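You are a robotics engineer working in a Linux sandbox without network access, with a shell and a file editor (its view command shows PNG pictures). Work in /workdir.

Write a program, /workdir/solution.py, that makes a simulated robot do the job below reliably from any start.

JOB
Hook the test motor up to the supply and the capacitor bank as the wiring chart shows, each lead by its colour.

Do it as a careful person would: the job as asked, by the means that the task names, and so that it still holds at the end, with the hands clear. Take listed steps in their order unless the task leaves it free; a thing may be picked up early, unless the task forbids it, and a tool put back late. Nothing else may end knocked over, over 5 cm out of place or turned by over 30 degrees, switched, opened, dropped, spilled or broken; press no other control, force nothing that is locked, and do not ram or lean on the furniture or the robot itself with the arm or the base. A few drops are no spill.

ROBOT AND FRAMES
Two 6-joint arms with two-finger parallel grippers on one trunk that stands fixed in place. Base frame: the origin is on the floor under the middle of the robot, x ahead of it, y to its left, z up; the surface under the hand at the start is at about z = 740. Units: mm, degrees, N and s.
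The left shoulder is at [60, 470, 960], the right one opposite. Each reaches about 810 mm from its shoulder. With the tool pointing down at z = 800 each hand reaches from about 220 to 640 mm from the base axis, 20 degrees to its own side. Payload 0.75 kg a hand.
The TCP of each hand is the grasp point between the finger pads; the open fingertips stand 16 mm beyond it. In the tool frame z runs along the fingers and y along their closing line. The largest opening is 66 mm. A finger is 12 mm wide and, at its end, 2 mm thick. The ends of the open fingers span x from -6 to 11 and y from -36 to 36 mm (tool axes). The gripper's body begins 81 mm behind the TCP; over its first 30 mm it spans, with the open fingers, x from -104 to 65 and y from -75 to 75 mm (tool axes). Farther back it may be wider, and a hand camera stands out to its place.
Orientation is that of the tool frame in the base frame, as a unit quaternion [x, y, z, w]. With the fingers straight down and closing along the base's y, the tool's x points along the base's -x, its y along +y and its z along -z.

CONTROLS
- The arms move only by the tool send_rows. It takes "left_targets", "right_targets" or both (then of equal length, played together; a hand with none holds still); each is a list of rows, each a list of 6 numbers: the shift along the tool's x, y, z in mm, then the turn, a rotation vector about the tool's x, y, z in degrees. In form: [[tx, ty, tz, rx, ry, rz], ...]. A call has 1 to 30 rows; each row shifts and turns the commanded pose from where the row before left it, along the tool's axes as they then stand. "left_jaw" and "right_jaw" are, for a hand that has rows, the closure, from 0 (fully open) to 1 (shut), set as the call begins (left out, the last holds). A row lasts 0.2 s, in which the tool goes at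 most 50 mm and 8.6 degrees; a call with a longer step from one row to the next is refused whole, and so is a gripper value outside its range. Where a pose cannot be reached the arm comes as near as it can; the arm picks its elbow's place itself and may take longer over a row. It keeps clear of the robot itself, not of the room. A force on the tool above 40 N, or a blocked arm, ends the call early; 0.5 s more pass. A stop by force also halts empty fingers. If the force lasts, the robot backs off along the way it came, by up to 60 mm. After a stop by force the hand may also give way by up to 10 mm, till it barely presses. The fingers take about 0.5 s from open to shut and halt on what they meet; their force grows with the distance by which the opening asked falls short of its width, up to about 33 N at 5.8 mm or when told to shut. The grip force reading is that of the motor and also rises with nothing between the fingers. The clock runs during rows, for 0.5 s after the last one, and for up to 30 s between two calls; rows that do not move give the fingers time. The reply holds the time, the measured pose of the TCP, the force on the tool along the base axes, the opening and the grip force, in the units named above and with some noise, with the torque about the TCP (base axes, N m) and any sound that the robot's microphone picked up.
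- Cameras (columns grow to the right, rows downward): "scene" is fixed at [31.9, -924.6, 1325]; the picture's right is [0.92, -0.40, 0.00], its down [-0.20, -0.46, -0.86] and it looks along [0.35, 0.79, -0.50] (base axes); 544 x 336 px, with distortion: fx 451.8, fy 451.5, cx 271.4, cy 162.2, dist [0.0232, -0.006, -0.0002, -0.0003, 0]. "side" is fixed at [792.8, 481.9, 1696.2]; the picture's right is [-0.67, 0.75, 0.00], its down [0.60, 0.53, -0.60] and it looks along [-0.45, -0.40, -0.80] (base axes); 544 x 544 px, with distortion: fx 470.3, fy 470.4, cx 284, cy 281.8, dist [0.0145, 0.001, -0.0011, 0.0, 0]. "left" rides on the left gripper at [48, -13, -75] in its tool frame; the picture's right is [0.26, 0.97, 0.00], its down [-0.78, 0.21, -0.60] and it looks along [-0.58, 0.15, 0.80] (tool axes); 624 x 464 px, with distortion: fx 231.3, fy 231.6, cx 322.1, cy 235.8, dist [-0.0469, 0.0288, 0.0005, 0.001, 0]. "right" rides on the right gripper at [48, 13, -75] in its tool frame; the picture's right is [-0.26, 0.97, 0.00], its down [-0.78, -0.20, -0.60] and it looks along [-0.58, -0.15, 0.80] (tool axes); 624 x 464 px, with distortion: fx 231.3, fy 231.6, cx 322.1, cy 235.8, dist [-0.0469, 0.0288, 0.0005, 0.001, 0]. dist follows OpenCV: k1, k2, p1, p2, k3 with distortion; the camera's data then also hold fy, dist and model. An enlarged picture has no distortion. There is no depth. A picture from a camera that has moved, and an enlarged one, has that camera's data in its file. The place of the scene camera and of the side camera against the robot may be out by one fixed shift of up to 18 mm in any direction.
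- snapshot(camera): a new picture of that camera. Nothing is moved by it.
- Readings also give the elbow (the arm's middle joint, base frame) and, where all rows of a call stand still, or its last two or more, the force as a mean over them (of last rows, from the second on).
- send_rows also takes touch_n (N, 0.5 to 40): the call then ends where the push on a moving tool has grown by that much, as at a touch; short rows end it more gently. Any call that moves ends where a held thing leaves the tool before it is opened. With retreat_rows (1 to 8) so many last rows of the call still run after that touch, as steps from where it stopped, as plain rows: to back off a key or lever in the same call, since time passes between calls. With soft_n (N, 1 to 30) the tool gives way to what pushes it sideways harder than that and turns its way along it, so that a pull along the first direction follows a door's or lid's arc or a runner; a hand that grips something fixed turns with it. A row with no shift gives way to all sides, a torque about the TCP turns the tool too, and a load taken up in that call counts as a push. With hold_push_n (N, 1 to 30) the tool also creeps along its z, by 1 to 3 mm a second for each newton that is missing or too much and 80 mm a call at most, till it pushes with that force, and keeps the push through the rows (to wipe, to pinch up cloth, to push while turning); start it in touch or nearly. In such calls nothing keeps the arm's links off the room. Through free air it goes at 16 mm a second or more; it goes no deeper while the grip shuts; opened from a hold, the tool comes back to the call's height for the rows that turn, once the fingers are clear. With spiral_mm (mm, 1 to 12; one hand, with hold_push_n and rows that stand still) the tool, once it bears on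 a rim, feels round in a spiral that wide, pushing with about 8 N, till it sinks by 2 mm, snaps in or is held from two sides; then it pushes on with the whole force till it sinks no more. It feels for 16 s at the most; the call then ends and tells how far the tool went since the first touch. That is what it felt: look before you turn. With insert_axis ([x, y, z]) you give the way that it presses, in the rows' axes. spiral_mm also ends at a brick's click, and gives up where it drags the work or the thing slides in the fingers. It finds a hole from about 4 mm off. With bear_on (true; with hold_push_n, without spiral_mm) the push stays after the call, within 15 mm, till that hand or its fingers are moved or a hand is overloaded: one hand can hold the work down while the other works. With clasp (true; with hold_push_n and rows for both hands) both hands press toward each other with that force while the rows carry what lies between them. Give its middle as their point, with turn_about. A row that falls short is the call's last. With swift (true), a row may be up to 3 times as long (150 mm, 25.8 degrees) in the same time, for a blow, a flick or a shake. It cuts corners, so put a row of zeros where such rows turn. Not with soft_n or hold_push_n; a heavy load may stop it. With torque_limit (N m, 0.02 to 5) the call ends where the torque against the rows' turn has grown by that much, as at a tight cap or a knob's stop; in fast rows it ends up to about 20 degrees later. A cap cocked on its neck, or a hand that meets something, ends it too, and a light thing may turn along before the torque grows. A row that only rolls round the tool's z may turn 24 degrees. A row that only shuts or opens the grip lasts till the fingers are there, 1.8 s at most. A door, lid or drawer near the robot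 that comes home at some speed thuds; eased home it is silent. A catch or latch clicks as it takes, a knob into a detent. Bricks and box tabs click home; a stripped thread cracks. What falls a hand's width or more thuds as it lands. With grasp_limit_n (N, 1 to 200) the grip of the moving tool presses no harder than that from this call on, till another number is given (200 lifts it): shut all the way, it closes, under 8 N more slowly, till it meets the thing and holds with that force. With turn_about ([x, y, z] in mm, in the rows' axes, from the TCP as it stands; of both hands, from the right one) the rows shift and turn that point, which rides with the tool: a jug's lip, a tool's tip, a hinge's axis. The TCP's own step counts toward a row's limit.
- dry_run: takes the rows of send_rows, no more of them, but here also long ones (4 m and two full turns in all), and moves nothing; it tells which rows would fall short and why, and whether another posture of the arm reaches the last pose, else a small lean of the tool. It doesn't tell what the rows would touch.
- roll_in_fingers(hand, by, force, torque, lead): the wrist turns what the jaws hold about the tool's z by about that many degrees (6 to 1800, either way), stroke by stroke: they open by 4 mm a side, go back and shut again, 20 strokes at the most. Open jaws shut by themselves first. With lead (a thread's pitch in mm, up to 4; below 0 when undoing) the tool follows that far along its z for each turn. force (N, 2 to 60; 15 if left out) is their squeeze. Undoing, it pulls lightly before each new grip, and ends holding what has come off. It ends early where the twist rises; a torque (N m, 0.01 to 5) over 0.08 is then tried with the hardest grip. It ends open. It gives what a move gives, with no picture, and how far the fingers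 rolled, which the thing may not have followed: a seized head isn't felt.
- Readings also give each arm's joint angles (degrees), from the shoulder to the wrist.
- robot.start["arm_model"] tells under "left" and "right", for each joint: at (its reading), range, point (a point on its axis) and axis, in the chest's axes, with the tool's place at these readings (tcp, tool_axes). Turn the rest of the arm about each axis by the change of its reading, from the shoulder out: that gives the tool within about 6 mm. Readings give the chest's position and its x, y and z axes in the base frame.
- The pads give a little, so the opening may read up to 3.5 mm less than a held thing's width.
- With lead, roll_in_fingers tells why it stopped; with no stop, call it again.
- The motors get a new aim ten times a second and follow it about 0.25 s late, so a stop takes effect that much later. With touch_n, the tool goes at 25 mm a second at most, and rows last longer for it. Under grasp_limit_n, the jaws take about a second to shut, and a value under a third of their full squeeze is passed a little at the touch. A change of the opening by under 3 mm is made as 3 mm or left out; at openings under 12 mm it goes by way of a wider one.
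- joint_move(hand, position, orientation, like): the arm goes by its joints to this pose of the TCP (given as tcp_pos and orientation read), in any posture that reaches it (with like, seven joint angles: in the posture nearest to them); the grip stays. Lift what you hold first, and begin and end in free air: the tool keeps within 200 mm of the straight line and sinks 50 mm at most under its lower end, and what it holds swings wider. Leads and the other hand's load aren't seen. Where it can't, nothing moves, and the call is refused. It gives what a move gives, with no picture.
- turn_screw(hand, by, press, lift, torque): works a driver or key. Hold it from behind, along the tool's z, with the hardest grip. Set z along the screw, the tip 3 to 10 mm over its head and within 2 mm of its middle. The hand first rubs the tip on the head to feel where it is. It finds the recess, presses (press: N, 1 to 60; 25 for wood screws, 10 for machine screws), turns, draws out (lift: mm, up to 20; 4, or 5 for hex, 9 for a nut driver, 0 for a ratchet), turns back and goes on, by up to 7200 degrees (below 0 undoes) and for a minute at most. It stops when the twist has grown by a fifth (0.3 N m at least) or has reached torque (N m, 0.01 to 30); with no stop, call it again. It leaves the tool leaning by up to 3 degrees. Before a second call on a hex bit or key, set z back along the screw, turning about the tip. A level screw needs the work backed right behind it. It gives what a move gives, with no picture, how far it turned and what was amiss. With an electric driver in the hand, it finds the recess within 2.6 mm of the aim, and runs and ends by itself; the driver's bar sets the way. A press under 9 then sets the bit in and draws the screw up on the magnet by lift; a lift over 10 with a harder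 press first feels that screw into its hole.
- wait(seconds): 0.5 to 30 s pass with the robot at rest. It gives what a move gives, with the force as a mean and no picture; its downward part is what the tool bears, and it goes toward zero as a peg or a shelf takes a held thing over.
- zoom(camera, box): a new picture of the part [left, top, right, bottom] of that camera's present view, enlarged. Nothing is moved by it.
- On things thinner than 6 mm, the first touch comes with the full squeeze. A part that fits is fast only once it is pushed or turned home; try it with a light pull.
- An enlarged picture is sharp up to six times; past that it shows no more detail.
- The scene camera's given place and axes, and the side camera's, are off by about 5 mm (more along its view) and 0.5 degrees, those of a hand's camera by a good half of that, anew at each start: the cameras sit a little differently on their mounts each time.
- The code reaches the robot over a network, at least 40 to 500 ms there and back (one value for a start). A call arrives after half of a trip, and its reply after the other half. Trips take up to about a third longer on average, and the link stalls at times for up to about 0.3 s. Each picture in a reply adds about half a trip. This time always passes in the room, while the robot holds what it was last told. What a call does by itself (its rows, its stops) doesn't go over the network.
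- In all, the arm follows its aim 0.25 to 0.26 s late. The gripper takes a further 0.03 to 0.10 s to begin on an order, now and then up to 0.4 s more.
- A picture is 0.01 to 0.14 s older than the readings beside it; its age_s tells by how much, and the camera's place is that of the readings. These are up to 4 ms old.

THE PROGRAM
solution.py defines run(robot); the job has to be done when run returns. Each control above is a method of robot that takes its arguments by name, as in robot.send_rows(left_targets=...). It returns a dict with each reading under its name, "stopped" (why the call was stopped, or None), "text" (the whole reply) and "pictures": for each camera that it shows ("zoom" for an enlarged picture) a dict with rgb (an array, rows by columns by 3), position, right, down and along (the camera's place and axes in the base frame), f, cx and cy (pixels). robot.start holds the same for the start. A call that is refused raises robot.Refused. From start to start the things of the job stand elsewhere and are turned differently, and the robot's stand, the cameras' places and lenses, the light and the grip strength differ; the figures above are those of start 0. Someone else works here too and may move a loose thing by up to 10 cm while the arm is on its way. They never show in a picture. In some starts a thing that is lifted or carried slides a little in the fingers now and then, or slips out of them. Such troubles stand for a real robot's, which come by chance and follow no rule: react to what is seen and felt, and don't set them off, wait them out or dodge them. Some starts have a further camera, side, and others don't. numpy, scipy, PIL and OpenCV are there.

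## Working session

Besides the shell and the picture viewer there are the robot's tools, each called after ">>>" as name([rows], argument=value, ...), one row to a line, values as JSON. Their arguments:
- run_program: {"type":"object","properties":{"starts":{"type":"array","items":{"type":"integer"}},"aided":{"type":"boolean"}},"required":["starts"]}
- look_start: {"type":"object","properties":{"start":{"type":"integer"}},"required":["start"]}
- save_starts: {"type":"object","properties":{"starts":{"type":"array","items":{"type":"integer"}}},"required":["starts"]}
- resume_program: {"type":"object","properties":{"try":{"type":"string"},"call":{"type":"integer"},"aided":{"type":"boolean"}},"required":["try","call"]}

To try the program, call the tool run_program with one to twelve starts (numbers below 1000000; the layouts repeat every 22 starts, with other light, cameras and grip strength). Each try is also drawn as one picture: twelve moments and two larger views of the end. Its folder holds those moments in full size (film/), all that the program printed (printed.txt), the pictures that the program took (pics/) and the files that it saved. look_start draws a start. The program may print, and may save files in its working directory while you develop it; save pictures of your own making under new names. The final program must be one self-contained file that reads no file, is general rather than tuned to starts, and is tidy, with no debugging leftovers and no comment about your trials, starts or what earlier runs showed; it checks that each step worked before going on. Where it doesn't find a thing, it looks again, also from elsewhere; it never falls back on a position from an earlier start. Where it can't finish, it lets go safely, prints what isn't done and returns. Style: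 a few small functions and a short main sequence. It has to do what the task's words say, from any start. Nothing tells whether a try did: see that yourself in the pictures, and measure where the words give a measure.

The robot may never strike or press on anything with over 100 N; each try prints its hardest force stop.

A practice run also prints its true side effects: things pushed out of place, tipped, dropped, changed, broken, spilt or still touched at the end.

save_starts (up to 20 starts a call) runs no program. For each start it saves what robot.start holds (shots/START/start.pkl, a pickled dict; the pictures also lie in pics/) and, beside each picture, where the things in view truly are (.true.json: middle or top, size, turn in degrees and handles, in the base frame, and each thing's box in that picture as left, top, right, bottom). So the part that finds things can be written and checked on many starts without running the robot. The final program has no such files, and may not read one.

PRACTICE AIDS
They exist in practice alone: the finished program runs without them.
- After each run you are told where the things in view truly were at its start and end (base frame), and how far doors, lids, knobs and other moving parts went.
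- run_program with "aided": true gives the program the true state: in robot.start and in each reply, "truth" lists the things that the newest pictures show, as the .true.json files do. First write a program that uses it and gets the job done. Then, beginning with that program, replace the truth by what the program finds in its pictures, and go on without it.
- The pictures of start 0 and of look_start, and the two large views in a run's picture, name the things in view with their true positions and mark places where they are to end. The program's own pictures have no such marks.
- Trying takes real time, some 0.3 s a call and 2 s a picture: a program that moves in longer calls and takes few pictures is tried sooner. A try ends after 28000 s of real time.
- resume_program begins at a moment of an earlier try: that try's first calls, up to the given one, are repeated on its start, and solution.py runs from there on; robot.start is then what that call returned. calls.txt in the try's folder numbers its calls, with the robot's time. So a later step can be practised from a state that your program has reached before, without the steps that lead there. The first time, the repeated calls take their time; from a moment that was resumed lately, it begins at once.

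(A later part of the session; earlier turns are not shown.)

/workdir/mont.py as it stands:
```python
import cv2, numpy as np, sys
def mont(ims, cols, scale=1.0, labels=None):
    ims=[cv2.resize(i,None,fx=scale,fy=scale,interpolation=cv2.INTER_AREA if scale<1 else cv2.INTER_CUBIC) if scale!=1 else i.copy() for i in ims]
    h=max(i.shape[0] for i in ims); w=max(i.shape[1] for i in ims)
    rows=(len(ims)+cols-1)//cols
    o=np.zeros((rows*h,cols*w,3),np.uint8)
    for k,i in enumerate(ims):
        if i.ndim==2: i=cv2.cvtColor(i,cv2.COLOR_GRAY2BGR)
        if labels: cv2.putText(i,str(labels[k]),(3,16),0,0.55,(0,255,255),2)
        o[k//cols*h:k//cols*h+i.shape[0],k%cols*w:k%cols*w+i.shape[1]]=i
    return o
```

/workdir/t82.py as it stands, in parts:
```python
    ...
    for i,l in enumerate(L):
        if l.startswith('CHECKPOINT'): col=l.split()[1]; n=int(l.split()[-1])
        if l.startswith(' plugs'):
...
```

>>> run_program(starts=[189,184,181,197,176,180,182,187,191,195,185,177])

```text
start 189: the program ran to its end; ended at 1481 s after 769 calls; force stops 0; side effects: none; picture: runs/031_start189/film.png
truly, at the start (base frame, mm): red test lead middle [575.0, 347.0, 743.0]; red test plug middle [690.0, 416.0, 746.0], turned -69.0 degrees; red test plug middle [706.0, 374.0, 746.0], turned -69.0 degrees; blue test lead middle [394.0, 469.0, 743.0]; blue test plug middle [482.0, 569.0, 746.0], turned -51.0 degrees; blue test plug middle [510.0, 535.0, 746.0], turned -51.0 degrees; green test lead middle [563.0, 284.0, 744.0]; green test plug middle [666.0, 296.0, 746.0], turned -57.0 degrees; green test plug middle [690.0, 258.0, 746.0], turned -57.0 degrees; white test lead middle [397.0, -249.0, 744.0]; white test plug middle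 [531.0, -248.0, 747.0], turned -101.0 degrees; white test plug middle [525.0, -293.0, 747.0], turned -98.0 degrees; black test lead middle [589.0, -391.0, 743.0]; black test plug middle [717.0, -348.0, 746.0], turned -85.0 degrees; black test plug middle [721.0, -393.0, 746.0], turned -85.0 degrees; yellow test lead middle [471.0, -258.0, 743.0]
truly, at the end (base frame, mm): red test lead middle [559.0, 158.0, 803.0]; red test plug middle [501.0, 215.0, 803.0], turned 89.0 degrees; red test plug middle [501.0, 92.0, 795.0], turned 42.0 degrees; blue test lead middle [558.0, 99.0, 903.0]; blue test plug middle [501.0, 50.0, 795.0], turned 30.0 degrees; blue test plug middle [501.0, 173.0, 803.0], turned 98.0 degrees; green test lead middle [535.0, 93.0, 865.0]; green test plug middle [461.0, 50.0, 795.0], turned 111.0 degrees; green test plug middle [461.0, 173.0, 803.0], turned 90.0 degrees; white test lead middle [488.0, 196.0, 832.0]; white test plug middle [461.0, 215.0, 803.0], turned -180.0 degrees; white test plug middle [461.0, 92.0, 795.0], turned 130.0 degrees; black test lead middle [569.0, -24.0, 821.0]; black test plug middle [501.0, 8.0, 795.0], turned -180.0 degrees; black test plug middle [501.0, -73.0, 803.0], turned 90.0 degrees; yellow test lead middle [533.0, -23.0, 839.0]

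start 184: the program ran to its end; ended at 1951 s after 1038 calls; force stops 1, the hardest at 40 N; side effects: none; picture: runs/031_start184/film.png
truly, at the start (base frame, mm): red test lead middle [518.0, 403.0, 744.0]; red test plug middle [618.0, 490.0, 746.0], turned -60.0 degrees; red test plug middle [641.0, 451.0, 746.0], turned -60.0 degrees; blue test lead middle [467.0, 516.0, 743.0]; blue test plug middle [579.0, 590.0, 746.0], turned -66.0 degrees; blue test plug middle [597.0, 549.0, 746.0], turned -66.0 degrees; green test lead middle [389.0, 358.0, 743.0]; green test plug middle [504.0, 417.0, 746.0], turned -63.0 degrees; green test plug middle [524.0, 377.0, 746.0], turned -63.0 degrees; white test lead middle [507.0, -144.0, 743.0]; white test plug middle [633.0, -92.0, 746.0], turned -95.0 degrees; white test plug middle [629.0, -137.0, 746.0], turned -95.0 degrees; black test lead middle [386.0, -311.0, 743.0]; black test plug middle [510.0, -363.0, 746.0], turned -122.0 degrees; black test plug middle [486.0, -401.0, 746.0], turned -122.0 degrees; yellow test lead middle [565.0, -163.0, 748.0]
truly, at the end (base frame, mm): red test lead middle [507.0, 203.0, 805.0]; red test plug middle [451.0, 265.0, 803.0], turned 89.0 degrees; red test plug middle [451.0, 142.0, 795.0], turned 50.0 degrees; blue test lead middle [515.0, 164.0, 812.0]; blue test plug middle [451.0, 223.0, 803.0], turned 100.0 degrees; blue test plug middle [451.0, 100.0, 795.0], turned 40.0 degrees; green test lead middle [481.0, 157.0, 840.0]; green test plug middle [411.0, 223.0, 803.0], turned 99.0 degrees; green test plug middle [411.0, 100.0, 795.0], turned 30.0 degrees; white test lead middle [470.0, 221.0, 852.0]; white test plug middle [411.0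, 142.0, 795.0], turned -51.0 degrees; white test plug middle [411.0, 265.0, 803.0], turned 0.0 degrees; black test lead middle [516.0, 27.0, 817.0]; black test plug middle [451.0, 58.0, 795.0], turned -159.0 degrees; black test plug middle [451.0, -23.0, 803.0], turned 89.0 degrees; yellow test lead middle [478.0, 41.0, 843.0]

start 181: the program ran to its end; ended at 4114 s after 2395 calls; force stops 8, the hardest at 40 N; side effects: mt black lead a on the floor; mt black lead b on the floor; picture: runs/031_start181/film.png
truly, at the start (base frame, mm): red test lead middle [510.0, 320.0, 743.0]; red test plug middle [638.0, 281.0, 746.0], turned -117.0 degrees; red test plug middle [618.0, 241.0, 746.0], turned -117.0 degrees; blue test lead middle [395.0, 437.0, 743.0]; blue test plug middle [529.0, 433.0, 746.0], turned -101.0 degrees; blue test plug middle [520.0, 389.0, 746.0], turned -101.0 degrees; green test lead middle [406.0, 213.0, 743.0]; green test plug middle [522.0, 273.0, 746.0], turned -65.0 degrees; green test plug middle [541.0, 233.0, 746.0], turned -65.0 degrees; white test lead middle [495.0, -182.0, 769.0]; white test plug middle [611.0, -225.0, 746.0], turned -116.0 degrees; white test plug middle [591.0, -265.0, 746.0], turned -116.0 degrees; black test lead middle [440.0, -512.0, 743.0]; black test plug middle [574.0, -500.0, 746.0], turned -95.0 degrees; black test plug middle [570.0, -545.0, 746.0], turned -95.0 degrees; yellow test lead middle [428.0, -394.0, 743.0]
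truly, at the end (base frame, mm): red test lead middle [507.0, 42.0, 812.0]; red test plug middle [451.0, 115.0, 803.0], turned 80.0 degrees; red test plug middle [451.0, -8.0, 795.0], turned -10.0 degrees; blue test lead middle [511.0, 12.0, 808.0]; blue test plug middle [451.0, 73.0, 803.0], turned 89.0 degrees; blue test plug middle [451.0, -50.0, 795.0], turned -19.0 degrees; green test lead middle [482.0, 10.0, 809.0]; green test plug middle [411.0, 73.0, 803.0], turned 91.0 degrees; green test plug middle [411.0, -50.0, 795.0], turned -17.0 degrees; white test lead middle [348.0, 17.0, 877.0]; white test plug middle [411.0, -8.0, 795.0], turned -8.0 degrees; white test plug middle [411.0, 115.0, 803.0], turned 157.0 degrees; yellow test lead middle [473.0, -158.0, 806.0]; yellow test plug middle [411.0, -92.0, 795.0], turned 142.0 degrees; yellow test plug middle [411.0, -173.0, 803.0], turned 88.0 degrees
Not done: the black lead is not plugged into COM.
Not done: the black lead is not plugged into Z1.

start 197: the program ran to its end; ended at 6125 s after 3152 calls; force stops 5, the hardest at 44 N; side effects: none; picture: runs/031_start197/film.png
truly, at the start (base frame, mm): red test lead middle [524.0, 430.0, 748.0]; red test plug middle [654.0, 410.0, 746.0], turned -106.0 degrees; red test plug middle [641.0, 367.0, 746.0], turned -107.0 degrees; blue test lead middle [481.0, 481.0, 744.0]; blue test plug middle [597.0, 549.0, 746.0], turned -69.0 degrees; blue test plug middle [612.0, 506.0, 746.0], turned -69.0 degrees; green test lead middle [408.0, 439.0, 743.0]; green test plug middle [532.0, 391.0, 747.0], turned -121.0 degrees; green test plug middle [510.0, 352.0, 746.0], turned -120.0 degrees; white test lead middle [410.0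, -252.0, 744.0]; white test plug middle [507.0, -161.0, 746.0], turned -55.0 degrees; white test plug middle [533.0, -197.0, 746.0], turned -59.0 degrees; black test lead middle [341.0, -483.0, 743.0]; black test plug middle [459.0, -418.0, 746.0], turned -71.0 degrees; black test plug middle [473.0, -461.0, 746.0], turned -71.0 degrees; yellow test lead middle [342.0, -313.0, 743.0]
truly, at the end (base frame, mm): red test lead middle [450.0, 121.0, 818.0]; red test plug middle [401.0, 215.0, 803.0], turned 129.0 degrees; red test plug middle [401.0, 92.0, 795.0], turned -168.0 degrees; blue test lead middle [443.0, 118.0, 822.0]; blue test plug middle [401.0, 173.0, 803.0], turned 89.0 degrees; blue test plug middle [401.0, 50.0, 796.0], turned 18.0 degrees; green test lead middle [425.0, 120.0, 804.0]; green test plug middle [361.0, 173.0, 803.0], turned 101.0 degrees; green test plug middle [361.0, 50.0, 795.0], turned -8.0 degrees; white test lead middle [421.0, 140.0, 834.0]; white test plug middle [361.0, 215.0, 803.0], turned -91.0 degrees; white test plug middle [361.0, 92.0, 795.0], turned -79.0 degrees; black test lead middle [469.0, 5.0, 868.0]; black test plug middle [401.0, -73.0, 803.0], turned 118.0 degrees; black test plug middle [401.0, 8.0, 795.0], turned -170.0 degrees; yellow test lead middle [435.0, -44.0, 858.0]

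start 176: the program ran to its end; ended at 2062 s after 945 calls; force stops 1, the hardest at 43 N; side effects: none; picture: runs/031_start176/film.png
truly, at the start (base frame, mm): red test lead middle [278.0, 359.0, 745.0]; red test plug middle [412.0, 359.0, 747.0], turned -103.0 degrees; red test plug middle [404.0, 315.0, 746.0], turned -98.0 degrees; blue test lead middle [292.0, 400.0, 744.0]; blue test plug middle [383.0, 487.0, 746.0], turned -65.0 degrees; blue test plug middle [423.0, 453.0, 746.0], turned -62.0 degrees; green test lead middle [340.0, 243.0, 743.0]; green test plug middle [472.0, 218.0, 746.0], turned -111.0 degrees; green test plug middle [456.0, 176.0, 746.0], turned -111.0 degrees; white test lead middle [422.0, -354.0, 744.0]; white test plug middle [546.0, -297.0, 746.0], turned -74.0 degrees; white test plug middle [551.0, -339.0, 746.0], turned -80.0 degrees; black test lead middle [455.0, -414.0, 744.0]; black test plug middle [586.0, -439.0, 746.0], turned -110.0 degrees; black test plug middle [571.0, -482.0, 746.0], turned -111.0 degrees; yellow test lead middle [341.0, -353.0, 745.0]
truly, at the end (base frame, mm): red test lead middle [428.0, 48.0, 850.0]; red test plug middle [351.0, -8.0, 795.0], turned 171.0 degrees; red test plug middle [351.0, 115.0, 803.0], turned -21.0 degrees; blue test lead middle [428.0, 4.0, 858.0]; blue test plug middle [351.0, -50.0, 795.0], turned -10.0 degrees; blue test plug middle [351.0, 73.0, 803.0], turned 90.0 degrees; green test lead middle [384.0, 14.0, 847.0]; green test plug middle [311.0, 73.0, 803.0], turned 131.0 degrees; green test plug middle [311.0, -50.0, 795.0], turned 1.0 degrees; white test lead middle [280.0, 50.0, 807.0]; white test plug middle [311.0, 115.0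, 803.0], turned 59.0 degrees; white test plug middle [311.0, -8.0, 795.0], turned 131.0 degrees; black test lead middle [426.0, -125.0, 828.0]; black test plug middle [351.0, -92.0, 795.0], turned 171.0 degrees; black test plug middle [351.0, -173.0, 803.0], turned 93.0 degrees; yellow test lead middle [390.0, -136.0, 848.0]

start 180: the program ran to its end; ended at 1753 s after 795 calls; force stops 0; side effects: none; picture: runs/031_start180/film.png
truly, at the start (base frame, mm): red test lead middle [564.0, 274.0, 743.0]; red test plug middle [694.0, 304.0, 746.0], turned -87.0 degrees; red test plug middle [696.0, 259.0, 746.0], turned -87.0 degrees; blue test lead middle [498.0, 445.0, 743.0]; blue test plug middle [630.0, 424.0, 746.0], turned -109.0 degrees; blue test plug middle [616.0, 381.0, 746.0], turned -109.0 degrees; green test lead middle [458.0, 211.0, 743.0]; green test plug middle [566.0, 222.0, 746.0], turned -64.0 degrees; green test plug middle [586.0, 182.0, 746.0], turned -64.0 degrees; white test lead middle [403.0, -309.0, 743.0]; white test plug middle [536.0, -297.0, 746.0], turned -95.0 degrees; white test plug middle [533.0, -342.0, 746.0], turned -95.0 degrees; black test lead middle [547.0, -433.0, 743.0]; black test plug middle [669.0, -378.0, 746.0], turned -75.0 degrees; black test plug middle [681.0, -421.0, 746.0], turned -75.0 degrees; yellow test lead middle [557.0, -202.0, 764.0]
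truly, at the end (base frame, mm): red test lead middle [559.0, 46.0, 811.0]; red test plug middle [501.0, 115.0, 803.0], turned 88.0 degrees; red test plug middle [501.0, -8.0, 795.0], turned 0.0 degrees; blue test lead middle [567.0, 12.0, 822.0]; blue test plug middle [501.0, 73.0, 803.0], turned 89.0 degrees; blue test plug middle [501.0, -50.0, 795.0], turned 1.0 degrees; green test lead middle [511.0, -7.0, 843.0]; green test plug middle [461.0, 73.0, 803.0], turned 180.0 degrees; green test plug middle [461.0, -50.0, 795.0], turned 70.0 degrees; white test lead middle [533.0, 65.0, 848.0]; white test plug middle [461.0, 115.0, 803.0], turned 159.0 degrees; white test plug middle [461.0, -8.0, 795.0], turned 88.0 degrees; black test lead middle [572.0, -97.0, 866.0]; black test plug middle [501.0, -173.0, 803.0], turned 91.0 degrees; black test plug middle [501.0, -92.0, 795.0], turned 139.0 degrees; yellow test lead middle [527.0, -126.0, 871.0]

start 182: the program ran to its end; ended at 1686 s after 820 calls; force stops 0; side effects: none; picture: runs/031_start182/film.png
truly, at the start (base frame, mm): red test lead middle [425.0, 473.0, 743.0]; red test plug middle [553.0, 509.0, 746.0], turned -84.0 degrees; red test plug middle [558.0, 465.0, 746.0], turned -84.0 degrees; blue test lead middle [520.0, 541.0, 743.0]; blue test plug middle [644.0, 588.0, 746.0], turned -76.0 degrees; blue test plug middle [655.0, 545.0, 746.0], turned -76.0 degrees; green test lead middle [449.0, 360.0, 743.0]; green test plug middle [546.0, 350.0, 746.0], turned -61.0 degrees; green test plug middle [568.0, 311.0, 746.0], turned -61.0 degrees; white test lead middle [346.0, -213.0, 743.0]; white test plug middle [477.0, -185.0, 746.0], turned -88.0 degrees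; white test plug middle [479.0, -230.0, 746.0], turned -88.0 degrees; black test lead middle [537.0, -296.0, 744.0]; black test plug middle [664.0, -261.0, 746.0], turned -83.0 degrees; black test plug middle [670.0, -306.0, 746.0], turned -83.0 degrees; yellow test lead middle [413.0, -356.0, 743.0]
truly, at the end (base frame, mm): red test lead middle [529.0, 192.0, 836.0]; red test plug middle [451.0, 142.0, 796.0], turned 50.0 degrees; red test plug middle [451.0, 265.0, 803.0], turned 90.0 degrees; blue test lead middle [527.0, 151.0, 864.0]; blue test plug middle [451.0, 100.0, 795.0], turned 42.0 degrees; blue test plug middle [451.0, 223.0, 803.0], turned 89.0 degrees; green test lead middle [494.0, 173.0, 851.0]; green test plug middle [411.0, 100.0, 795.0], turned 121.0 degrees; green test plug middle [411.0, 223.0, 803.0], turned -150.0 degrees; white test lead middle [488.0, 199.0, 862.0]; white test plug middle [411.0, 142.0, 795.0], turned 130.0 degrees; white test plug middle [411.0, 265.0, 803.0], turned -180.0 degrees; black test lead middle [519.0, 28.0, 824.0]; black test plug middle [451.0, 58.0, 795.0], turned -161.0 degrees; black test plug middle [451.0, -23.0, 803.0], turned 90.0 degrees; yellow test lead middle [484.0, 29.0, 833.0]

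start 187: the program ran to its end; ended at 1871 s after 928 calls; force stops 0; side effects: none; picture: runs/031_start187/film.png
truly, at the start (base frame, mm): red test lead middle [360.0, 408.0, 743.0]; red test plug middle [485.0, 457.0, 746.0], turned -78.0 degrees; red test plug middle [494.0, 413.0, 746.0], turned -78.0 degrees; blue test lead middle [489.0, 614.0, 743.0]; blue test plug middle [610.0, 558.0, 746.0], turned -124.0 degrees; blue test plug middle [585.0, 521.0, 746.0], turned -124.0 degrees; green test lead middle [417.0, 297.0, 743.0]; green test plug middle [520.0, 298.0, 746.0], turned -63.0 degrees; green test plug middle [541.0, 258.0, 746.0], turned -63.0 degrees; white test lead middle [515.0, -90.0, 743.0]; white test plug middle [632.0, -149.0, 746.0], turned -126.0 degrees; white test plug middle [606.0, -185.0, 746.0], turned -126.0 degrees; black test lead middle [495.0, -381.0, 743.0]; black test plug middle [624.0, -419.0, 746.0], turned -116.0 degrees; black test plug middle [604.0, -459.0, 746.0], turned -116.0 degrees; yellow test lead middle [393.0, -295.0, 743.0]
truly, at the end (base frame, mm): red test lead middle [469.0, 138.0, 885.0]; red test plug middle [401.0, 92.0, 795.0], turned 22.0 degrees; red test plug middle [401.0, 215.0, 803.0], turned 90.0 degrees; blue test lead middle [471.0, 108.0, 886.0]; blue test plug middle [401.0, 50.0, 795.0], turned 14.0 degrees; blue test plug middle [401.0, 173.0, 803.0], turned 99.0 degrees; green test lead middle [423.0, 97.0, 882.0]; green test plug middle [361.0, 173.0, 803.0], turned 118.0 degrees; green test plug middle [361.0, 50.0, 795.0], turned 109.0 degrees; white test lead middle [417.0, 126.0, 894.0]; white test plug middle [361.0, 92.0, 795.0], turned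 20.0 degrees; white test plug middle [361.0, 215.0, 803.0], turned -91.0 degrees; black test lead middle [473.0, -7.0, 867.0]; black test plug middle [401.0, -73.0, 803.0], turned 90.0 degrees; black test plug middle [401.0, 8.0, 795.0], turned -171.0 degrees; yellow test lead middle [436.0, -33.0, 864.0]

start 191: the program ran to its end; ended at 1730 s after 817 calls; force stops 0; side effects: none; picture: runs/031_start191/film.png
truly, at the start (base frame, mm): red test lead middle [517.0, 313.0, 743.0]; red test plug middle [612.0, 408.0, 746.0], turned -55.0 degrees; red test plug middle [638.0, 371.0, 746.0], turned -55.0 degrees; blue test lead middle [389.0, 462.0, 743.0]; blue test plug middle [495.0, 544.0, 746.0], turned -62.0 degrees; blue test plug middle [516.0, 504.0, 746.0], turned -62.0 degrees; green test lead middle [513.0, 284.0, 745.0]; green test plug middle [615.0, 244.0, 746.0], turned -56.0 degrees; green test plug middle [527.0, 161.0, 746.0], turned -91.0 degrees; white test lead middle [492.0, -238.0, 743.0]; white test plug middle [580.0, -166.0, 746.0], turned -114.0 degrees; white test plug middle [562.0, -207.0, 746.0], turned -114.0 degrees; black test lead middle [414.0, -547.0, 743.0]; black test plug middle [528.0, -476.0, 746.0], turned -67.0 degrees; black test plug middle [545.0, -517.0, 746.0], turned -67.0 degrees; yellow test lead middle [468.0, -328.0, 743.0]
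truly, at the end (base frame, mm): red test lead middle [515.0, 99.0, 815.0]; red test plug middle [451.0, 165.0, 803.0], turned 89.0 degrees; red test plug middle [451.0, 42.0, 795.0], turned 10.0 degrees; blue test lead middle [527.0, 55.0, 850.0]; blue test plug middle [451.0, 0.0, 795.0], turned 1.0 degrees; blue test plug middle [451.0, 123.0, 803.0], turned 89.0 degrees; green test lead middle [489.0, 34.0, 860.0]; green test plug middle [411.0, 0.0, 795.0], turned 92.0 degrees; green test plug middle [411.0, 123.0, 803.0], turned -161.0 degrees; white test lead middle [448.0, 116.0, 861.0]; white test plug middle [411.0, 165.0, 803.0], turned 92.0 degrees; white test plug middle [411.0, 42.0, 795.0], turned 10.0 degrees; black test lead middle [521.0, -47.0, 867.0]; black test plug middle [451.0, -123.0, 803.0], turned 91.0 degrees; black test plug middle [451.0, -42.0, 795.0], turned 169.0 degrees; yellow test lead middle [444.0, -16.0, 833.0]

start 195: the program ran to its end; ended at 1923 s after 901 calls; force stops 0; side effects: none; picture: runs/031_start195/film.png
truly, at the start (base frame, mm): red test lead middle [367.0, 272.0, 743.0]; red test plug middle [499.0, 292.0, 746.0], turned -91.0 degrees; red test plug middle [498.0, 247.0, 746.0], turned -91.0 degrees; blue test lead middle [433.0, 360.0, 743.0]; blue test plug middle [564.0, 390.0, 746.0], turned -87.0 degrees; blue test plug middle [566.0, 345.0, 746.0], turned -87.0 degrees; green test lead middle [478.0, 232.0, 746.0]; green test plug middle [591.0, 189.0, 746.0], turned -101.0 degrees; green test plug middle [582.0, 145.0, 746.0], turned -101.0 degrees; white test lead middle [431.0, -322.0, 743.0]; white test plug middle [544.0, -253.0, 746.0], turned -90.0 degrees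; white test plug middle [543.0, -298.0, 746.0], turned -90.0 degrees; black test lead middle [499.0, -409.0, 743.0]; black test plug middle [632.0, -398.0, 746.0], turned -95.0 degrees; black test plug middle [628.0, -443.0, 746.0], turned -95.0 degrees; yellow test lead middle [542.0, -289.0, 749.0]
truly, at the end (base frame, mm): red test lead middle [520.0, 42.0, 844.0]; red test plug middle [451.0, 115.0, 803.0], turned 91.0 degrees; red test plug middle [451.0, -8.0, 795.0], turned -10.0 degrees; blue test lead middle [520.0, -12.0, 868.0]; blue test plug middle [451.0, -50.0, 795.0], turned -20.0 degrees; blue test plug middle [451.0, 73.0, 803.0], turned 88.0 degrees; green test lead middle [476.0, 0.0, 869.0]; green test plug middle [411.0, 73.0, 803.0], turned 90.0 degrees; green test plug middle [411.0, -50.0, 795.0], turned -21.0 degrees; white test lead middle [446.0, 54.0, 889.0]; white test plug middle [411.0, 115.0, 803.0], turned 69.0 degrees; white test plug middle [411.0, -8.0, 795.0], turned -10.0 degrees; black test lead middle [516.0, -130.0, 812.0]; black test plug middle [451.0, -92.0, 795.0], turned 150.0 degrees; black test plug middle [451.0, -173.0, 803.0], turned 90.0 degrees; yellow test lead middle [479.0, -141.0, 824.0]

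start 185: the program ran to its end; ended at 1493 s after 816 calls; force stops 0; side effects: none; picture: runs/031_start185/film.png
truly, at the start (base frame, mm): red test lead middle [427.0, 368.0, 743.0]; red test plug middle [525.0, 459.0, 746.0], turned -57.0 degrees; red test plug middle [550.0, 422.0, 746.0], turned -57.0 degrees; blue test lead middle [282.0, 560.0, 743.0]; blue test plug middle [407.0, 606.0, 746.0], turned -79.0 degrees; blue test plug middle [416.0, 562.0, 746.0], turned -79.0 degrees; green test lead middle [443.0, 230.0, 753.0]; green test plug middle [555.0, 257.0, 746.0], turned -88.0 degrees; green test plug middle [557.0, 212.0, 746.0], turned -88.0 degrees; white test lead middle [386.0, -196.0, 743.0]; white test plug middle [503.0, -127.0, 746.0], turned -91.0 degrees; white test plug middle [502.0, -172.0, 746.0], turned -91.0 degrees; black test lead middle [383.0, -450.0, 743.0]; black test plug middle [515.0, -427.0, 746.0], turned -90.0 degrees; black test plug middle [515.0, -472.0, 746.0], turned -90.0 degrees; yellow test lead middle [334.0, -374.0, 743.0]
truly, at the end (base frame, mm): red test lead middle [409.0, 148.0, 809.0]; red test plug middle [351.0, 215.0, 803.0], turned 90.0 degrees; red test plug middle [351.0, 92.0, 795.0], turned 18.0 degrees; blue test lead middle [417.0, 113.0, 821.0]; blue test plug middle [351.0, 173.0, 803.0], turned 88.0 degrees; blue test plug middle [351.0, 50.0, 795.0], turned 20.0 degrees; green test lead middle [384.0, 127.0, 840.0]; green test plug middle [311.0, 173.0, 803.0], turned 149.0 degrees; green test plug middle [311.0, 50.0, 795.0], turned 31.0 degrees; white test lead middle [390.0, 149.0, 858.0]; white test plug middle [311.0, 92.0, 795.0], turned 12.0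 degrees; white test plug middle [311.0, 215.0, 803.0], turned 90.0 degrees; black test lead middle [425.0, -21.0, 850.0]; black test plug middle [351.0, 8.0, 795.0], turned -156.0 degrees; black test plug middle [351.0, -73.0, 803.0], turned 90.0 degrees; yellow test lead middle [384.0, -9.0, 866.0]

start 177: the program ran to its end; ended at 1683 s after 802 calls; force stops 0; side effects: none; picture: runs/031_start177/film.png
truly, at the start (base frame, mm): red test lead middle [306.0, 210.0, 743.0]; red test plug middle [435.0, 244.0, 746.0], turned -83.0 degrees; red test plug middle [440.0, 199.0, 746.0], turned -83.0 degrees; blue test lead middle [410.0, 395.0, 744.0]; blue test plug middle [544.0, 418.0, 746.0], turned -86.0 degrees; blue test plug middle [540.0, 375.0, 746.0], turned -89.0 degrees; green test lead middle [435.0, 326.0, 743.0]; green test plug middle [563.0, 295.0, 746.0], turned -109.0 degrees; green test plug middle [549.0, 252.0, 746.0], turned -115.0 degrees; white test lead middle [376.0, -341.0, 743.0]; white test plug middle [509.0, -329.0, 746.0], turned -94.0 degrees; white test plug middle [506.0, -374.0, 746.0], turned -94.0 degrees; black test lead middle [504.0, -477.0, 743.0]; black test plug middle [605.0, -387.0, 746.0], turned -62.0 degrees; black test plug middle [626.0, -427.0, 746.0], turned -62.0 degrees; yellow test lead middle [312.0, -455.0, 743.0]
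truly, at the end (base frame, mm): red test lead middle [463.0, 40.0, 824.0]; red test plug middle [401.0, 115.0, 803.0], turned 91.0 degrees; red test plug middle [401.0, -8.0, 795.0], turned -30.0 degrees; blue test lead middle [462.0, 9.0, 823.0]; blue test plug middle [401.0, 73.0, 803.0], turned 91.0 degrees; blue test plug middle [401.0, -50.0, 795.0], turned -30.0 degrees; green test lead middle [436.0, 13.0, 845.0]; green test plug middle [361.0, 73.0, 803.0], turned -175.0 degrees; green test plug middle [361.0, -50.0, 795.0], turned -11.0 degrees; white test lead middle [436.0, 59.0, 850.0]; white test plug middle [361.0, 115.0, 803.0], turned 160.0 degrees; white test plug middle [361.0, -8.0, 795.0], turned 78.0 degrees; black test lead middle [470.0, -128.0, 820.0]; black test plug middle [401.0, -92.0, 795.0], turned 160.0 degrees; black test plug middle [401.0, -173.0, 803.0], turned 91.0 degrees; yellow test lead middle [415.0, -115.0, 907.0]
```

```bash
cd /workdir && ls -la --time-style=+%H:%M runs/031_*/log.txt runs/031_*/views/000.pkl | awk '{print $6,$7}' | sed 's/runs.031_start//' | paste - - ; for d in runs/031_*; do echo "$d $(grep -c setback $d/log.txt) $(grep ' seated' $d/log.txt | grep -c False) $(grep -c afresh $d/log.txt) $(grep -c narrow $d/log.txt) $(grep -c flipped $d/log.txt)"; done; grep "CHECKPOINT\|setback\| seated\| plan" runs/031_start181/log.txt | cut -c1-110 | sed 's/CHECKPOINT/CP/; s/  */ /g' | head -60
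```

```text
11:57 176/log.txt	11:03 176/views/000.pkl
11:46 177/log.txt	11:01 177/views/000.pkl
11:48 180/log.txt	11:03 180/views/000.pkl
12:27 181/log.txt	11:04 181/views/000.pkl
11:46 182/log.txt	11:02 182/views/000.pkl
11:55 184/log.txt	11:04 184/views/000.pkl
11:44 185/log.txt	11:02 185/views/000.pkl
11:52 187/log.txt	11:02 187/views/000.pkl
11:40 189/log.txt	11:02 189/views/000.pkl
11:49 191/log.txt	11:02 191/views/000.pkl
11:52 195/log.txt	11:02 195/views/000.pkl
14:21 197/log.txt	11:02 197/views/000.pkl
runs/031_start176 2 0 5 0 0
runs/031_start177 0 0 2 0 0
runs/031_start180 0 0 1 0 0
runs/031_start181 16 0 1 0 0
runs/031_start182 0 0 4 0 0
runs/031_start184 6 0 2 0 0
runs/031_start185 0 0 1 0 0
runs/031_start187 0 0 0 0 0
runs/031_start189 0 0 2 0 0
runs/031_start191 0 0 1 0 0
runs/031_start195 0 0 3 0 0
runs/031_start197 25 0 2 0 0
CP black call 39 clock 95.2 view 17
 plan -6.13 right (35, 0, -12) [ 2.3 35.9 110.4 -89.3 15.3 -93.6]
CP black call 66 clock 126.7 view 30
CP black call 95 clock 188.3 view 36
 seated Z1 True
CP black call 120 clock 234.3 view 40
 seated COM True
CP blue call 209 clock 372.5 view 52
 plan -3.43 left (35, 0, -12) [ -2.7 32.1 119.5 96.7 20.2 76. ]
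CP blue call 232 clock 407.3 view 60
CP blue call 266 clock 489.4 view 66
 seated U2 True
CP blue call 287 clock 526.8 view 70
 seated N True
CP red call 314 clock 579.5 view 74
 plan -1.93 left (35, 0, 0) [ 16.9 47.1 85.1 21.8 16.1 149.8]
CP red call 338 clock 615.9 view 82
CP red call 374 clock 699.3 view 88
 seated U1 True
CP red call 394 clock 738.6 view 92
 seated 230 V True
CP yellow call 424 clock 789.8 view 96
 plan -5.83 right (35, 0, 12) [ 2.5 35.3 111.9 94.3 15.6 82.8]
CP yellow call 453 clock 829.2 view 109
CP yellow call 488 clock 910.9 view 115
 seated Z2 True
CP yellow call 512 clock 957.5 view 119
 seated 20 uF True
CP green call 542 clock 1008.6 view 123
 plan -7.78 left (28, -8, 0) [ 34.2 38.5 100. -48.6 32.8 -87.3]
CP green call 565 clock 1038.8 view 131
CP green call 596 clock 1101.4 view 137
 seated PE True
CP green call 620 clock 1145.3 view 141
 seated EARTH True
CP white call 646 clock 1205.2 view 145
 plan -30.94 right (15, 0, 12) [ 25.9 52.2 67.7 -5.8 43.1 -125.5]
CP white call 727 clock 1349.5 view 187
CP white call 757 clock 1411.5 view 192
CP white call 800 clock 1509.7 view 202
 seated TH True
CP white call 826 clock 1562.1 view 206
 seated TEMP True
CP black call 867 clock 1640.8 view 216
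 setback stopped in row 5 (left hand): the force on the tool passed its limit at 40 N (the readings are from a
CP black call 880 clock 1665.9 view 217
 setback the plug does not come out
CP black call 907 clock 1714.3 view 218
CP black call 925 clock 1750.8 view 219
CP black call 968 clock 1847.4 view 229
CP black call 998 clock 1913.6 view 235
CP black call 1028 clock 1980.5 view 241
 plan -3.43 right (35, 0, -12) [-12.2 47.9 83.6 27.3 78.6 9.6]
CP black call 1065 clock 2042.5 view 254
CP black call 1095 clock 2109.4 view 260
CP black call 1127 clock 2180.1 view 266
 setback the plug does not go in
CP black call 1190 clock 2324.0 view 282
 setback the hanging plug is not in sight
CP black call 1211 clock 2370.8 view 285
```

```bash
cd /workdir && grep "setback\| seated\|CHECKPOINT" runs/031_start197/log.txt | awk '/CHECKPOINT/{c=$2" "$4; next} {print c, $0}' | cut -c1-100 | sed 's/  */ /g' | head -70
```

```text
red 109 seated U1 True
red 133 seated 230 V True
blue 215 seated U2 True
blue 237 seated N True
black 325 seated Z1 True
black 351 seated COM True
white 489 seated TH True
white 508 seated TEMP True
green 595 seated PE True
green 627 seated EARTH True
yellow 740 seated Z2 True
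yellow 762 seated 20 uF True
red 815 setback stopped in row 5 (left hand): the force on the tool passed its limit at 40 N (the r
red 855 setback the lead has slipped out of the fingers
red 870 setback the plug is not where it was
red 912 setback the plug is not where it was
red 934 setback no plug is in sight and within reach
red 1045 setback the plug is not where it was
red 1218 setback the plug does not sit well between the fingers
red 1370 setback the fingers did not close on the hanging plug
red 1399 setback the hanging plug is not in sight
red 1411 setback the hanging plug is not in sight
red 1460 setback stopped in row 12 (left hand): the force on the tool passed its limit at 40 N (the
red 1607 setback the hanging plug is not in sight
red 1626 setback the hanging plug is not in sight
red 1754 setback the plug does not go in
red 1898 setback the plug is not where it was
red 2041 setback the hanging plug is not in sight
red 2110 setback the fingers did not close on the hanging plug
red 2150 setback the hanging plug is not in sight
red 2162 setback the hanging plug is not in sight
red 2174 setback the hanging plug is not in sight
red 2270 setback the plug does not go in
red 2381 setback the plug does not go in
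red 2486 setback the plug does not go in
red 2588 setback the plug does not go in
red 2795 setback the plug does not go in
red 2904 seated U1 True
red 2928 seated 230 V True
white 3037 seated TH True
white 3061 seated TEMP True
```

```bash
cd /workdir && for s in 181 197; do grep -n "inspect" runs/031_start$s/log.txt | cut -c1-260; done; grep -h inspect runs/0{28,29,30,31}_*/log.txt | python3 -c "
import sys,re,ast
used={'230 V','U1','N','U2','TEMP','TH','COM','Z1','EARTH','PE','20 uF','Z2'}
v=[]
for l in sys.stdin:
    d=ast.literal_eval(l[l.index('{'):]); v+=[(s,k) for k,s in d.items() if k in used]
print(sorted(v)[-14:])"; sed -n '/CHECKPOINT black call 120/,/CHECKPOINT blue call 209/p' runs/031_start181/log.txt | grep -v "^  \.\.\|sweep" | sed 's/  */ /g' | cut -c1-110
```

```text
451:  inspect 210 {'115 V': 0.87, '230 V': 0.4, 'N': 0.43, 'AUX': 1.0, 'TEMP': 0.31, 'EARTH': 0.5}
452:  inspect 212 {'U1': 0.44, 'U2': 0.38, 'Z1': 0.34, 'TH': 0.05, 'PE': 0.4, 'Z2': 0.42}
453:  inspect 214 {'COM': 1.0, '12 uF': 1.0, '16 uF': 0.73, '20 uF': 0.37, '25 uF': 1.0, '30 uF': 0.61}
855:  inspect 552 {'115 V': 1.0, '230 V': 0.49, 'N': 0.43, 'AUX': 1.0, 'TEMP': 0.21, 'EARTH': 0.36}
856:  inspect 554 {'U1': 0.42, 'U2': 0.42, 'Z1': 1.0, 'TH': 0.35, 'PE': 0.45, 'Z2': 0.4}
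857:  inspect 556 {'COM': 1.0, '12 uF': 1.0, '16 uF': 1.0, '20 uF': 0.32, '25 uF': 1.0, '30 uF': 1.0}
1189:  inspect 947 {'115 V': 1.0, '230 V': 0.44, 'N': 0.51, 'AUX': 1.0, 'TEMP': 0.31, 'EARTH': 0.25}
1190:  inspect 949 {'U1': 0.42, 'U2': 0.44, 'Z1': 1.0, 'TH': 0.39, 'PE': 0.4, 'Z2': 0.39}
1191:  inspect 951 {'COM': 1.0, '12 uF': 1.0, '16 uF': 1.0, '20 uF': 0.34, '25 uF': 1.0, '30 uF': 1.0}
377:  inspect 181 {'115 V': 1.0, '230 V': 0.22, 'N': 0.43, 'AUX': 1.0, 'TEMP': 0.09, 'EARTH': 0.51, 'U1': 0.88}
378:  inspect 183 {'U1': 0.33, 'U2': 0.2, 'Z1': 0.43, 'TH': 0.33, 'PE': 0.48, 'Z2': 0.43}
379:  inspect 185 {'COM': 0.42, '12 uF': 1.0, '16 uF': 1.0, '20 uF': 0.41, '25 uF': 1.0, '30 uF': 1.0}
841:  inspect 570 {'115 V': 1.0, '230 V': 1.0, 'N': 0.48, 'AUX': 1.0, 'TEMP': 1.0, 'EARTH': 0.41}
842:  inspect 572 {'U1': 1.0, 'U2': 0.39, 'Z1': 0.44, 'TH': 1.0, 'PE': 0.4, 'Z2': 0.41}
843:  inspect 574 {'COM': 0.57, '12 uF': 1.0, '16 uF': 1.0, '20 uF': 0.44, '25 uF': 1.0, '30 uF': 1.0}
1343:  inspect 825 {'115 V': 1.0, '230 V': 0.37, 'N': 0.4, 'AUX': 1.0, 'TEMP': 0.08, 'EARTH': 0.46}
1344:  inspect 827 {'U1': 0.39, 'U2': 0.36, 'Z1': 0.48, 'TH': 0.35, 'PE': 0.43, 'Z2': 0.39}
1345:  inspect 829 {'COM': 0.44, '12 uF': 1.0, '16 uF': 1.0, '20 uF': 0.42, '25 uF': 1.0, '30 uF': 1.0}
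[(1.0, 'COM'), (1.0, 'COM'), (1.0, 'TEMP'), (1.0, 'TEMP'), (1.0, 'TEMP'), (1.0, 'TEMP'), (1.0, 'TEMP'), (1.0, 'TH'), (1.0, 'U1'), (1.0, 'Z1'), (1.0, 'Z1'), (1.0, 'Z1'), (1.0, 'Z2'), (1.0, 'Z2')]
CHECKPOINT black call 120 clock 234.3 view 40
 carry COM [ 24.4 9.2 115.9 -45.7 35.6 65.4] [ 53. 31.4 116.8 -99.6 43. 137.7] 0 0.0
 held 40 [-1.3 0.5 -0.6 0.6 0.6 0.1] 0.77 11.9
 aim 41 [-0.1 0.2 0.2] [-0.1 -0.2 0.1] 6 0.86
 carry COM [ 53.2 25.1 117.5 -93.9 42.4 130. ] [ 53. 31.4 116.6 -99. 42.9 137.3] 0 0.0
 held 42 [-1.4 0.5 -0.6 0.6 0.8 0.2] 0.76 11.9
 aim 43 [-0.2 -0.3 0.3] [-0.1 -0.2 0.1] 6 0.77
 held 44 [-1.3 0.5 -0.6 0.6 0.7 0.4] 0.75 11.9
 aim 45 [-0.2 -0. 0.2] [-0.1 -0.2 0. ] 6 0.82
 carry COM [ 53.4 25.4 117.1 -93.3 42.6 129.3] [ 52.9 31.3 116.8 -99.7 42.8 137.6] 0 0.0
 held 46 [-1.4 0.5 -0.6 0.6 1. 0.5] 0.74 11.9
 aim 47 [-0.2 -0.1 0.1] [-0.2 -0.2 0. ] 6 0.86
 held 48 [-1.4 0.5 -0.6 0.6 1. -0.2] 0.74 11.9
 aim 49 [-0.1 -0.2 0.1] [-0.1 -0.1 0. ] 6 0.95
 held 50 [-1.6 0.5 -0.5 0.4 2.3 0.4] 0.72 11.9
 aim 51 [-0.3 -0.1 -0.1] [-0.1 -0.1 0.1] 6 1.0
 upstream [ 1.6 -1.4 -0. ]
 over [ 1.8 -0.5 -2.2] 330.9
 !! stopped send_rows it sank and bears again, or is held from two sides; the com plug_in
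 felt [-1. -0.1 7.5] [-0.3 -1.3 7. ] 335.6 
 press 14 [-1.1 -0.2 7.4] [0.4 2.2 6.5] 
 press 20 [-1.4 -0.7 8.9] [ 4.5 -0.1 18.3] 
 press 25 [-1.5 -0.4 10.8] [ 2.3 3.1 22.8] 
 press 29 [-1.6 -0.5 11.2] [ 1.4 0. 28.6] 
 unload [-1.2 -0.2 11.1] [-0.2 -0.3 0.4] 
 afresh 0.27
 gap 11.9
 press 14 [ 0. -0.4 8.8] [ 1.6 0.5 14.3] 
 press 20 [-0.1 -0.6 9.6] [ 0.8 -0.5 19.9] heard: snap
 unload [ 0.3 -0.1 8.5] [-0.8 -0.7 -0.6] heard: snap
 seated COM True
CHECKPOINT blue call 209 clock 372.5 view 52
```

```bash
cd /workdir && cat pix.py | head -30; ls runs/031_start181/over | head -70 | tr '\n' ' '; echo; ls runs/031_start197/over | head -70 | tr '\n' ' '; sed -n '/CHECKPOINT red call 133/,/CHECKPOINT blue/p' runs/031_start197/log.txt | grep -v "^  \.\.\|sweep" | sed 's/  */ /g' | cut -c1-110
```

```text
"""pix.py 028_119 o769:x0,y0,x1,y1 v174 ... cols=4 w=340 : over pictures (fractions in %) and hand views"""
import cv2,glob,sys,pickle,numpy as np
from mont import mont
o=dict(cols=4,w=340); out=[]; box=None
for a in sys.argv[1:]:
    if '=' in a: k,x=a.split('='); o[k]=int(x); continue
    if '_' in a: R='/workdir/runs/'+a.replace('_','_start'); continue
    if a[0]=='b': box=[int(x)/100 for x in a[1:].split(',')] if len(a)>1 else None; continue
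    if a[0]=='o':
        f=min(sorted(glob.glob(R+'/over/*')),key=lambda f:abs(int(f.split('/')[-1][:4])-int(a[1:]))); im=cv2.imread(f); t=f.split('/')[-1][:-4]
    else:
        d=pickle.load(open(R+'/views/%03d.pkl'%int(a[1:]),'rb')); im=cv2.imdecode(d['pic']['rgb'],1)[...,::-1].copy(); t=a
        if im.mean()<70: im=np.uint8((im/255.)**.6*255)
    if box: h,w=im.shape[:2]; im=im[int(box[1]*h):int(box[3]*h),int(box[0]*w):int(box[2]*w)]
    im=cv2.resize(im,(o['w'],int(o['w']*.78)),interpolation=cv2.INTER_AREA if im.shape[1]>o['w'] else cv2.INTER_CUBIC); cv2.putText(im,R.split('start')[1]+' '+t,(3,14),0,.5,(0,255,255),1); out.append(im)
cv2.imwrite('/workdir/v/a.png',mont(out,o['cols']))
0068_rolled.jpg 0070_lifted.jpg 0072_circled.jpg 0090_rolled.jpg 0092_aside.jpg 0097_carried.jpg 0118_released.jpg 0124_trailed.jpg 0126_carried.jpg 0133_trailed.jpg 0135_carried.jpg 0156_trailed.jpg 0158_carried.jpg 0206_released.jpg 0208_black.jpg 0234_rolled.jpg 0236_lifted.jpg 0238_circled.jpg 0242_rolled.jpg 0261_rolled.jpg 0263_aside.jpg 0268_carried.jpg 0285_released.jpg 0291_trailed.jpg 0293_carried.jpg 0311_released.jpg 0313_blue.jpg 0340_rolled.jpg 0342_lifted.jpg 0344_circled.jpg 0348_rolled.jpg 0369_rolled.jpg 0371_aside.jpg 0376_carried.jpg 0392_released.jpg 0398_trailed.jpg 0400_carried.jpg 0421_released.jpg 0423_red.jpg 0455_rolled.jpg 0457_lifted.jpg 0459_circled.jpg 0463_rolled.jpg 0483_rolled.jpg 0485_aside.jpg 0490_carried.jpg 0510_released.jpg 0516_trailed.jpg 0518_carried.jpg 0539_released.jpg 0541_yellow.jpg 0567_rolled.jpg 0569_lifted.jpg 0571_circled.jpg 0591_rolled.jpg 0593_aside.jpg 0598_carried.jpg 0618_released.jpg 0624_trailed.jpg 0626_carried.jpg 0643_released.jpg 0645_green.jpg 0729_rolled.jpg 0731_lifted.jpg 0733_circled.jpg 0753_rolled.jpg 0755_aside.jpg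 0761_rolled.jpg 0763_changed.jpg 0795_rolled.jpg 
0077_rolled.jpg 0079_lifted.jpg 0081_circled.jpg 0085_rolled.jpg 0104_rolled.jpg 0106_aside.jpg 0111_carried.jpg 0131_released.jpg 0137_trailed.jpg 0139_carried.jpg 0161_released.jpg 0163_red.jpg 0188_rolled.jpg 0190_lifted.jpg 0192_circled.jpg 0210_rolled.jpg 0212_aside.jpg 0217_carried.jpg 0235_released.jpg 0241_trailed.jpg 0243_carried.jpg 0260_released.jpg 0262_blue.jpg 0293_rolled.jpg 0295_lifted.jpg 0297_circled.jpg 0301_rolled.jpg 0320_rolled.jpg 0322_aside.jpg 0327_carried.jpg 0349_released.jpg 0355_trailed.jpg 0357_carried.jpg 0379_released.jpg 0381_black.jpg 0413_rolled.jpg 0415_lifted.jpg 0417_circled.jpg 0421_rolled.jpg 0441_rolled.jpg 0443_aside.jpg 0450_rolled.jpg 0452_changed.jpg 0484_rolled.jpg 0486_aside.jpg 0491_carried.jpg 0506_released.jpg 0512_trailed.jpg 0514_carried.jpg 0531_released.jpg 0533_white.jpg 0563_rolled.jpg 0565_lifted.jpg 0567_circled.jpg 0571_rolled.jpg 0590_rolled.jpg 0592_aside.jpg 0597_carried.jpg 0625_released.jpg 0631_trailed.jpg 0633_carried.jpg 0651_released.jpg 0653_green.jpg 0683_rolled.jpg 0685_lifted.jpg 0687_circled.jpg 0705_rolled.jpg 0707_aside.jpg 0714_rolled.jpg 0716_changed.jpg CHECKPOINT red call 133 clock 274.6 view 42
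 carry 230 V [ 32.3 3.7 123.9 -56.1 39.8 79.6] [ 58.2 25.6 130.1 -109. 45.7 150.6] 0 0.0
 held 42 [-4.9 0. -1.7 -0.2 0.9 0.4] 0.73 12.0
 aim 43 [-0.4 0.6 0.7] [ 0.2 -0. 0.2] 5 1.0
 held 44 [-4.9 0. -1.7 -0.1 0.7 0.2] 0.76 12.0
 aim 45 [-0.2 0.5 0.4] [0.2 0. 0.2] 5 1.0
 upstream [1.4 1.4 0. ]
 over [ 1. 1.1 -4.4] 300.5
 !! stopped send_rows it sank and bears again, or is held from two sides; the com plug_in
 felt [0.6 0.1 8.4] [-1.2 1.1 6.4] 303.9 
 press 14 [0.6 0.2 8.3] [ 1.8 -1.1 7.7] 
 press 20 [0.8 0.3 9.3] [ 2. -0.3 17.4] 
 press 25 [ 1.4 0.7 13.5] [ 5. -4.6 18.4] heard: snap
 unload [ 1.6 0.2 14.1] [ 1.5 0.7 -2.1] heard: snap
 seated 230 V True
CHECKPOINT blue call 164 clock 323.9 view 46
```

```bash
cd /workdir && python3 pix.py cols=4 w=420 031_181 v51 o208 v214 v215 031_197 v181 v182 v183 v184
```

```text
(no output)
```

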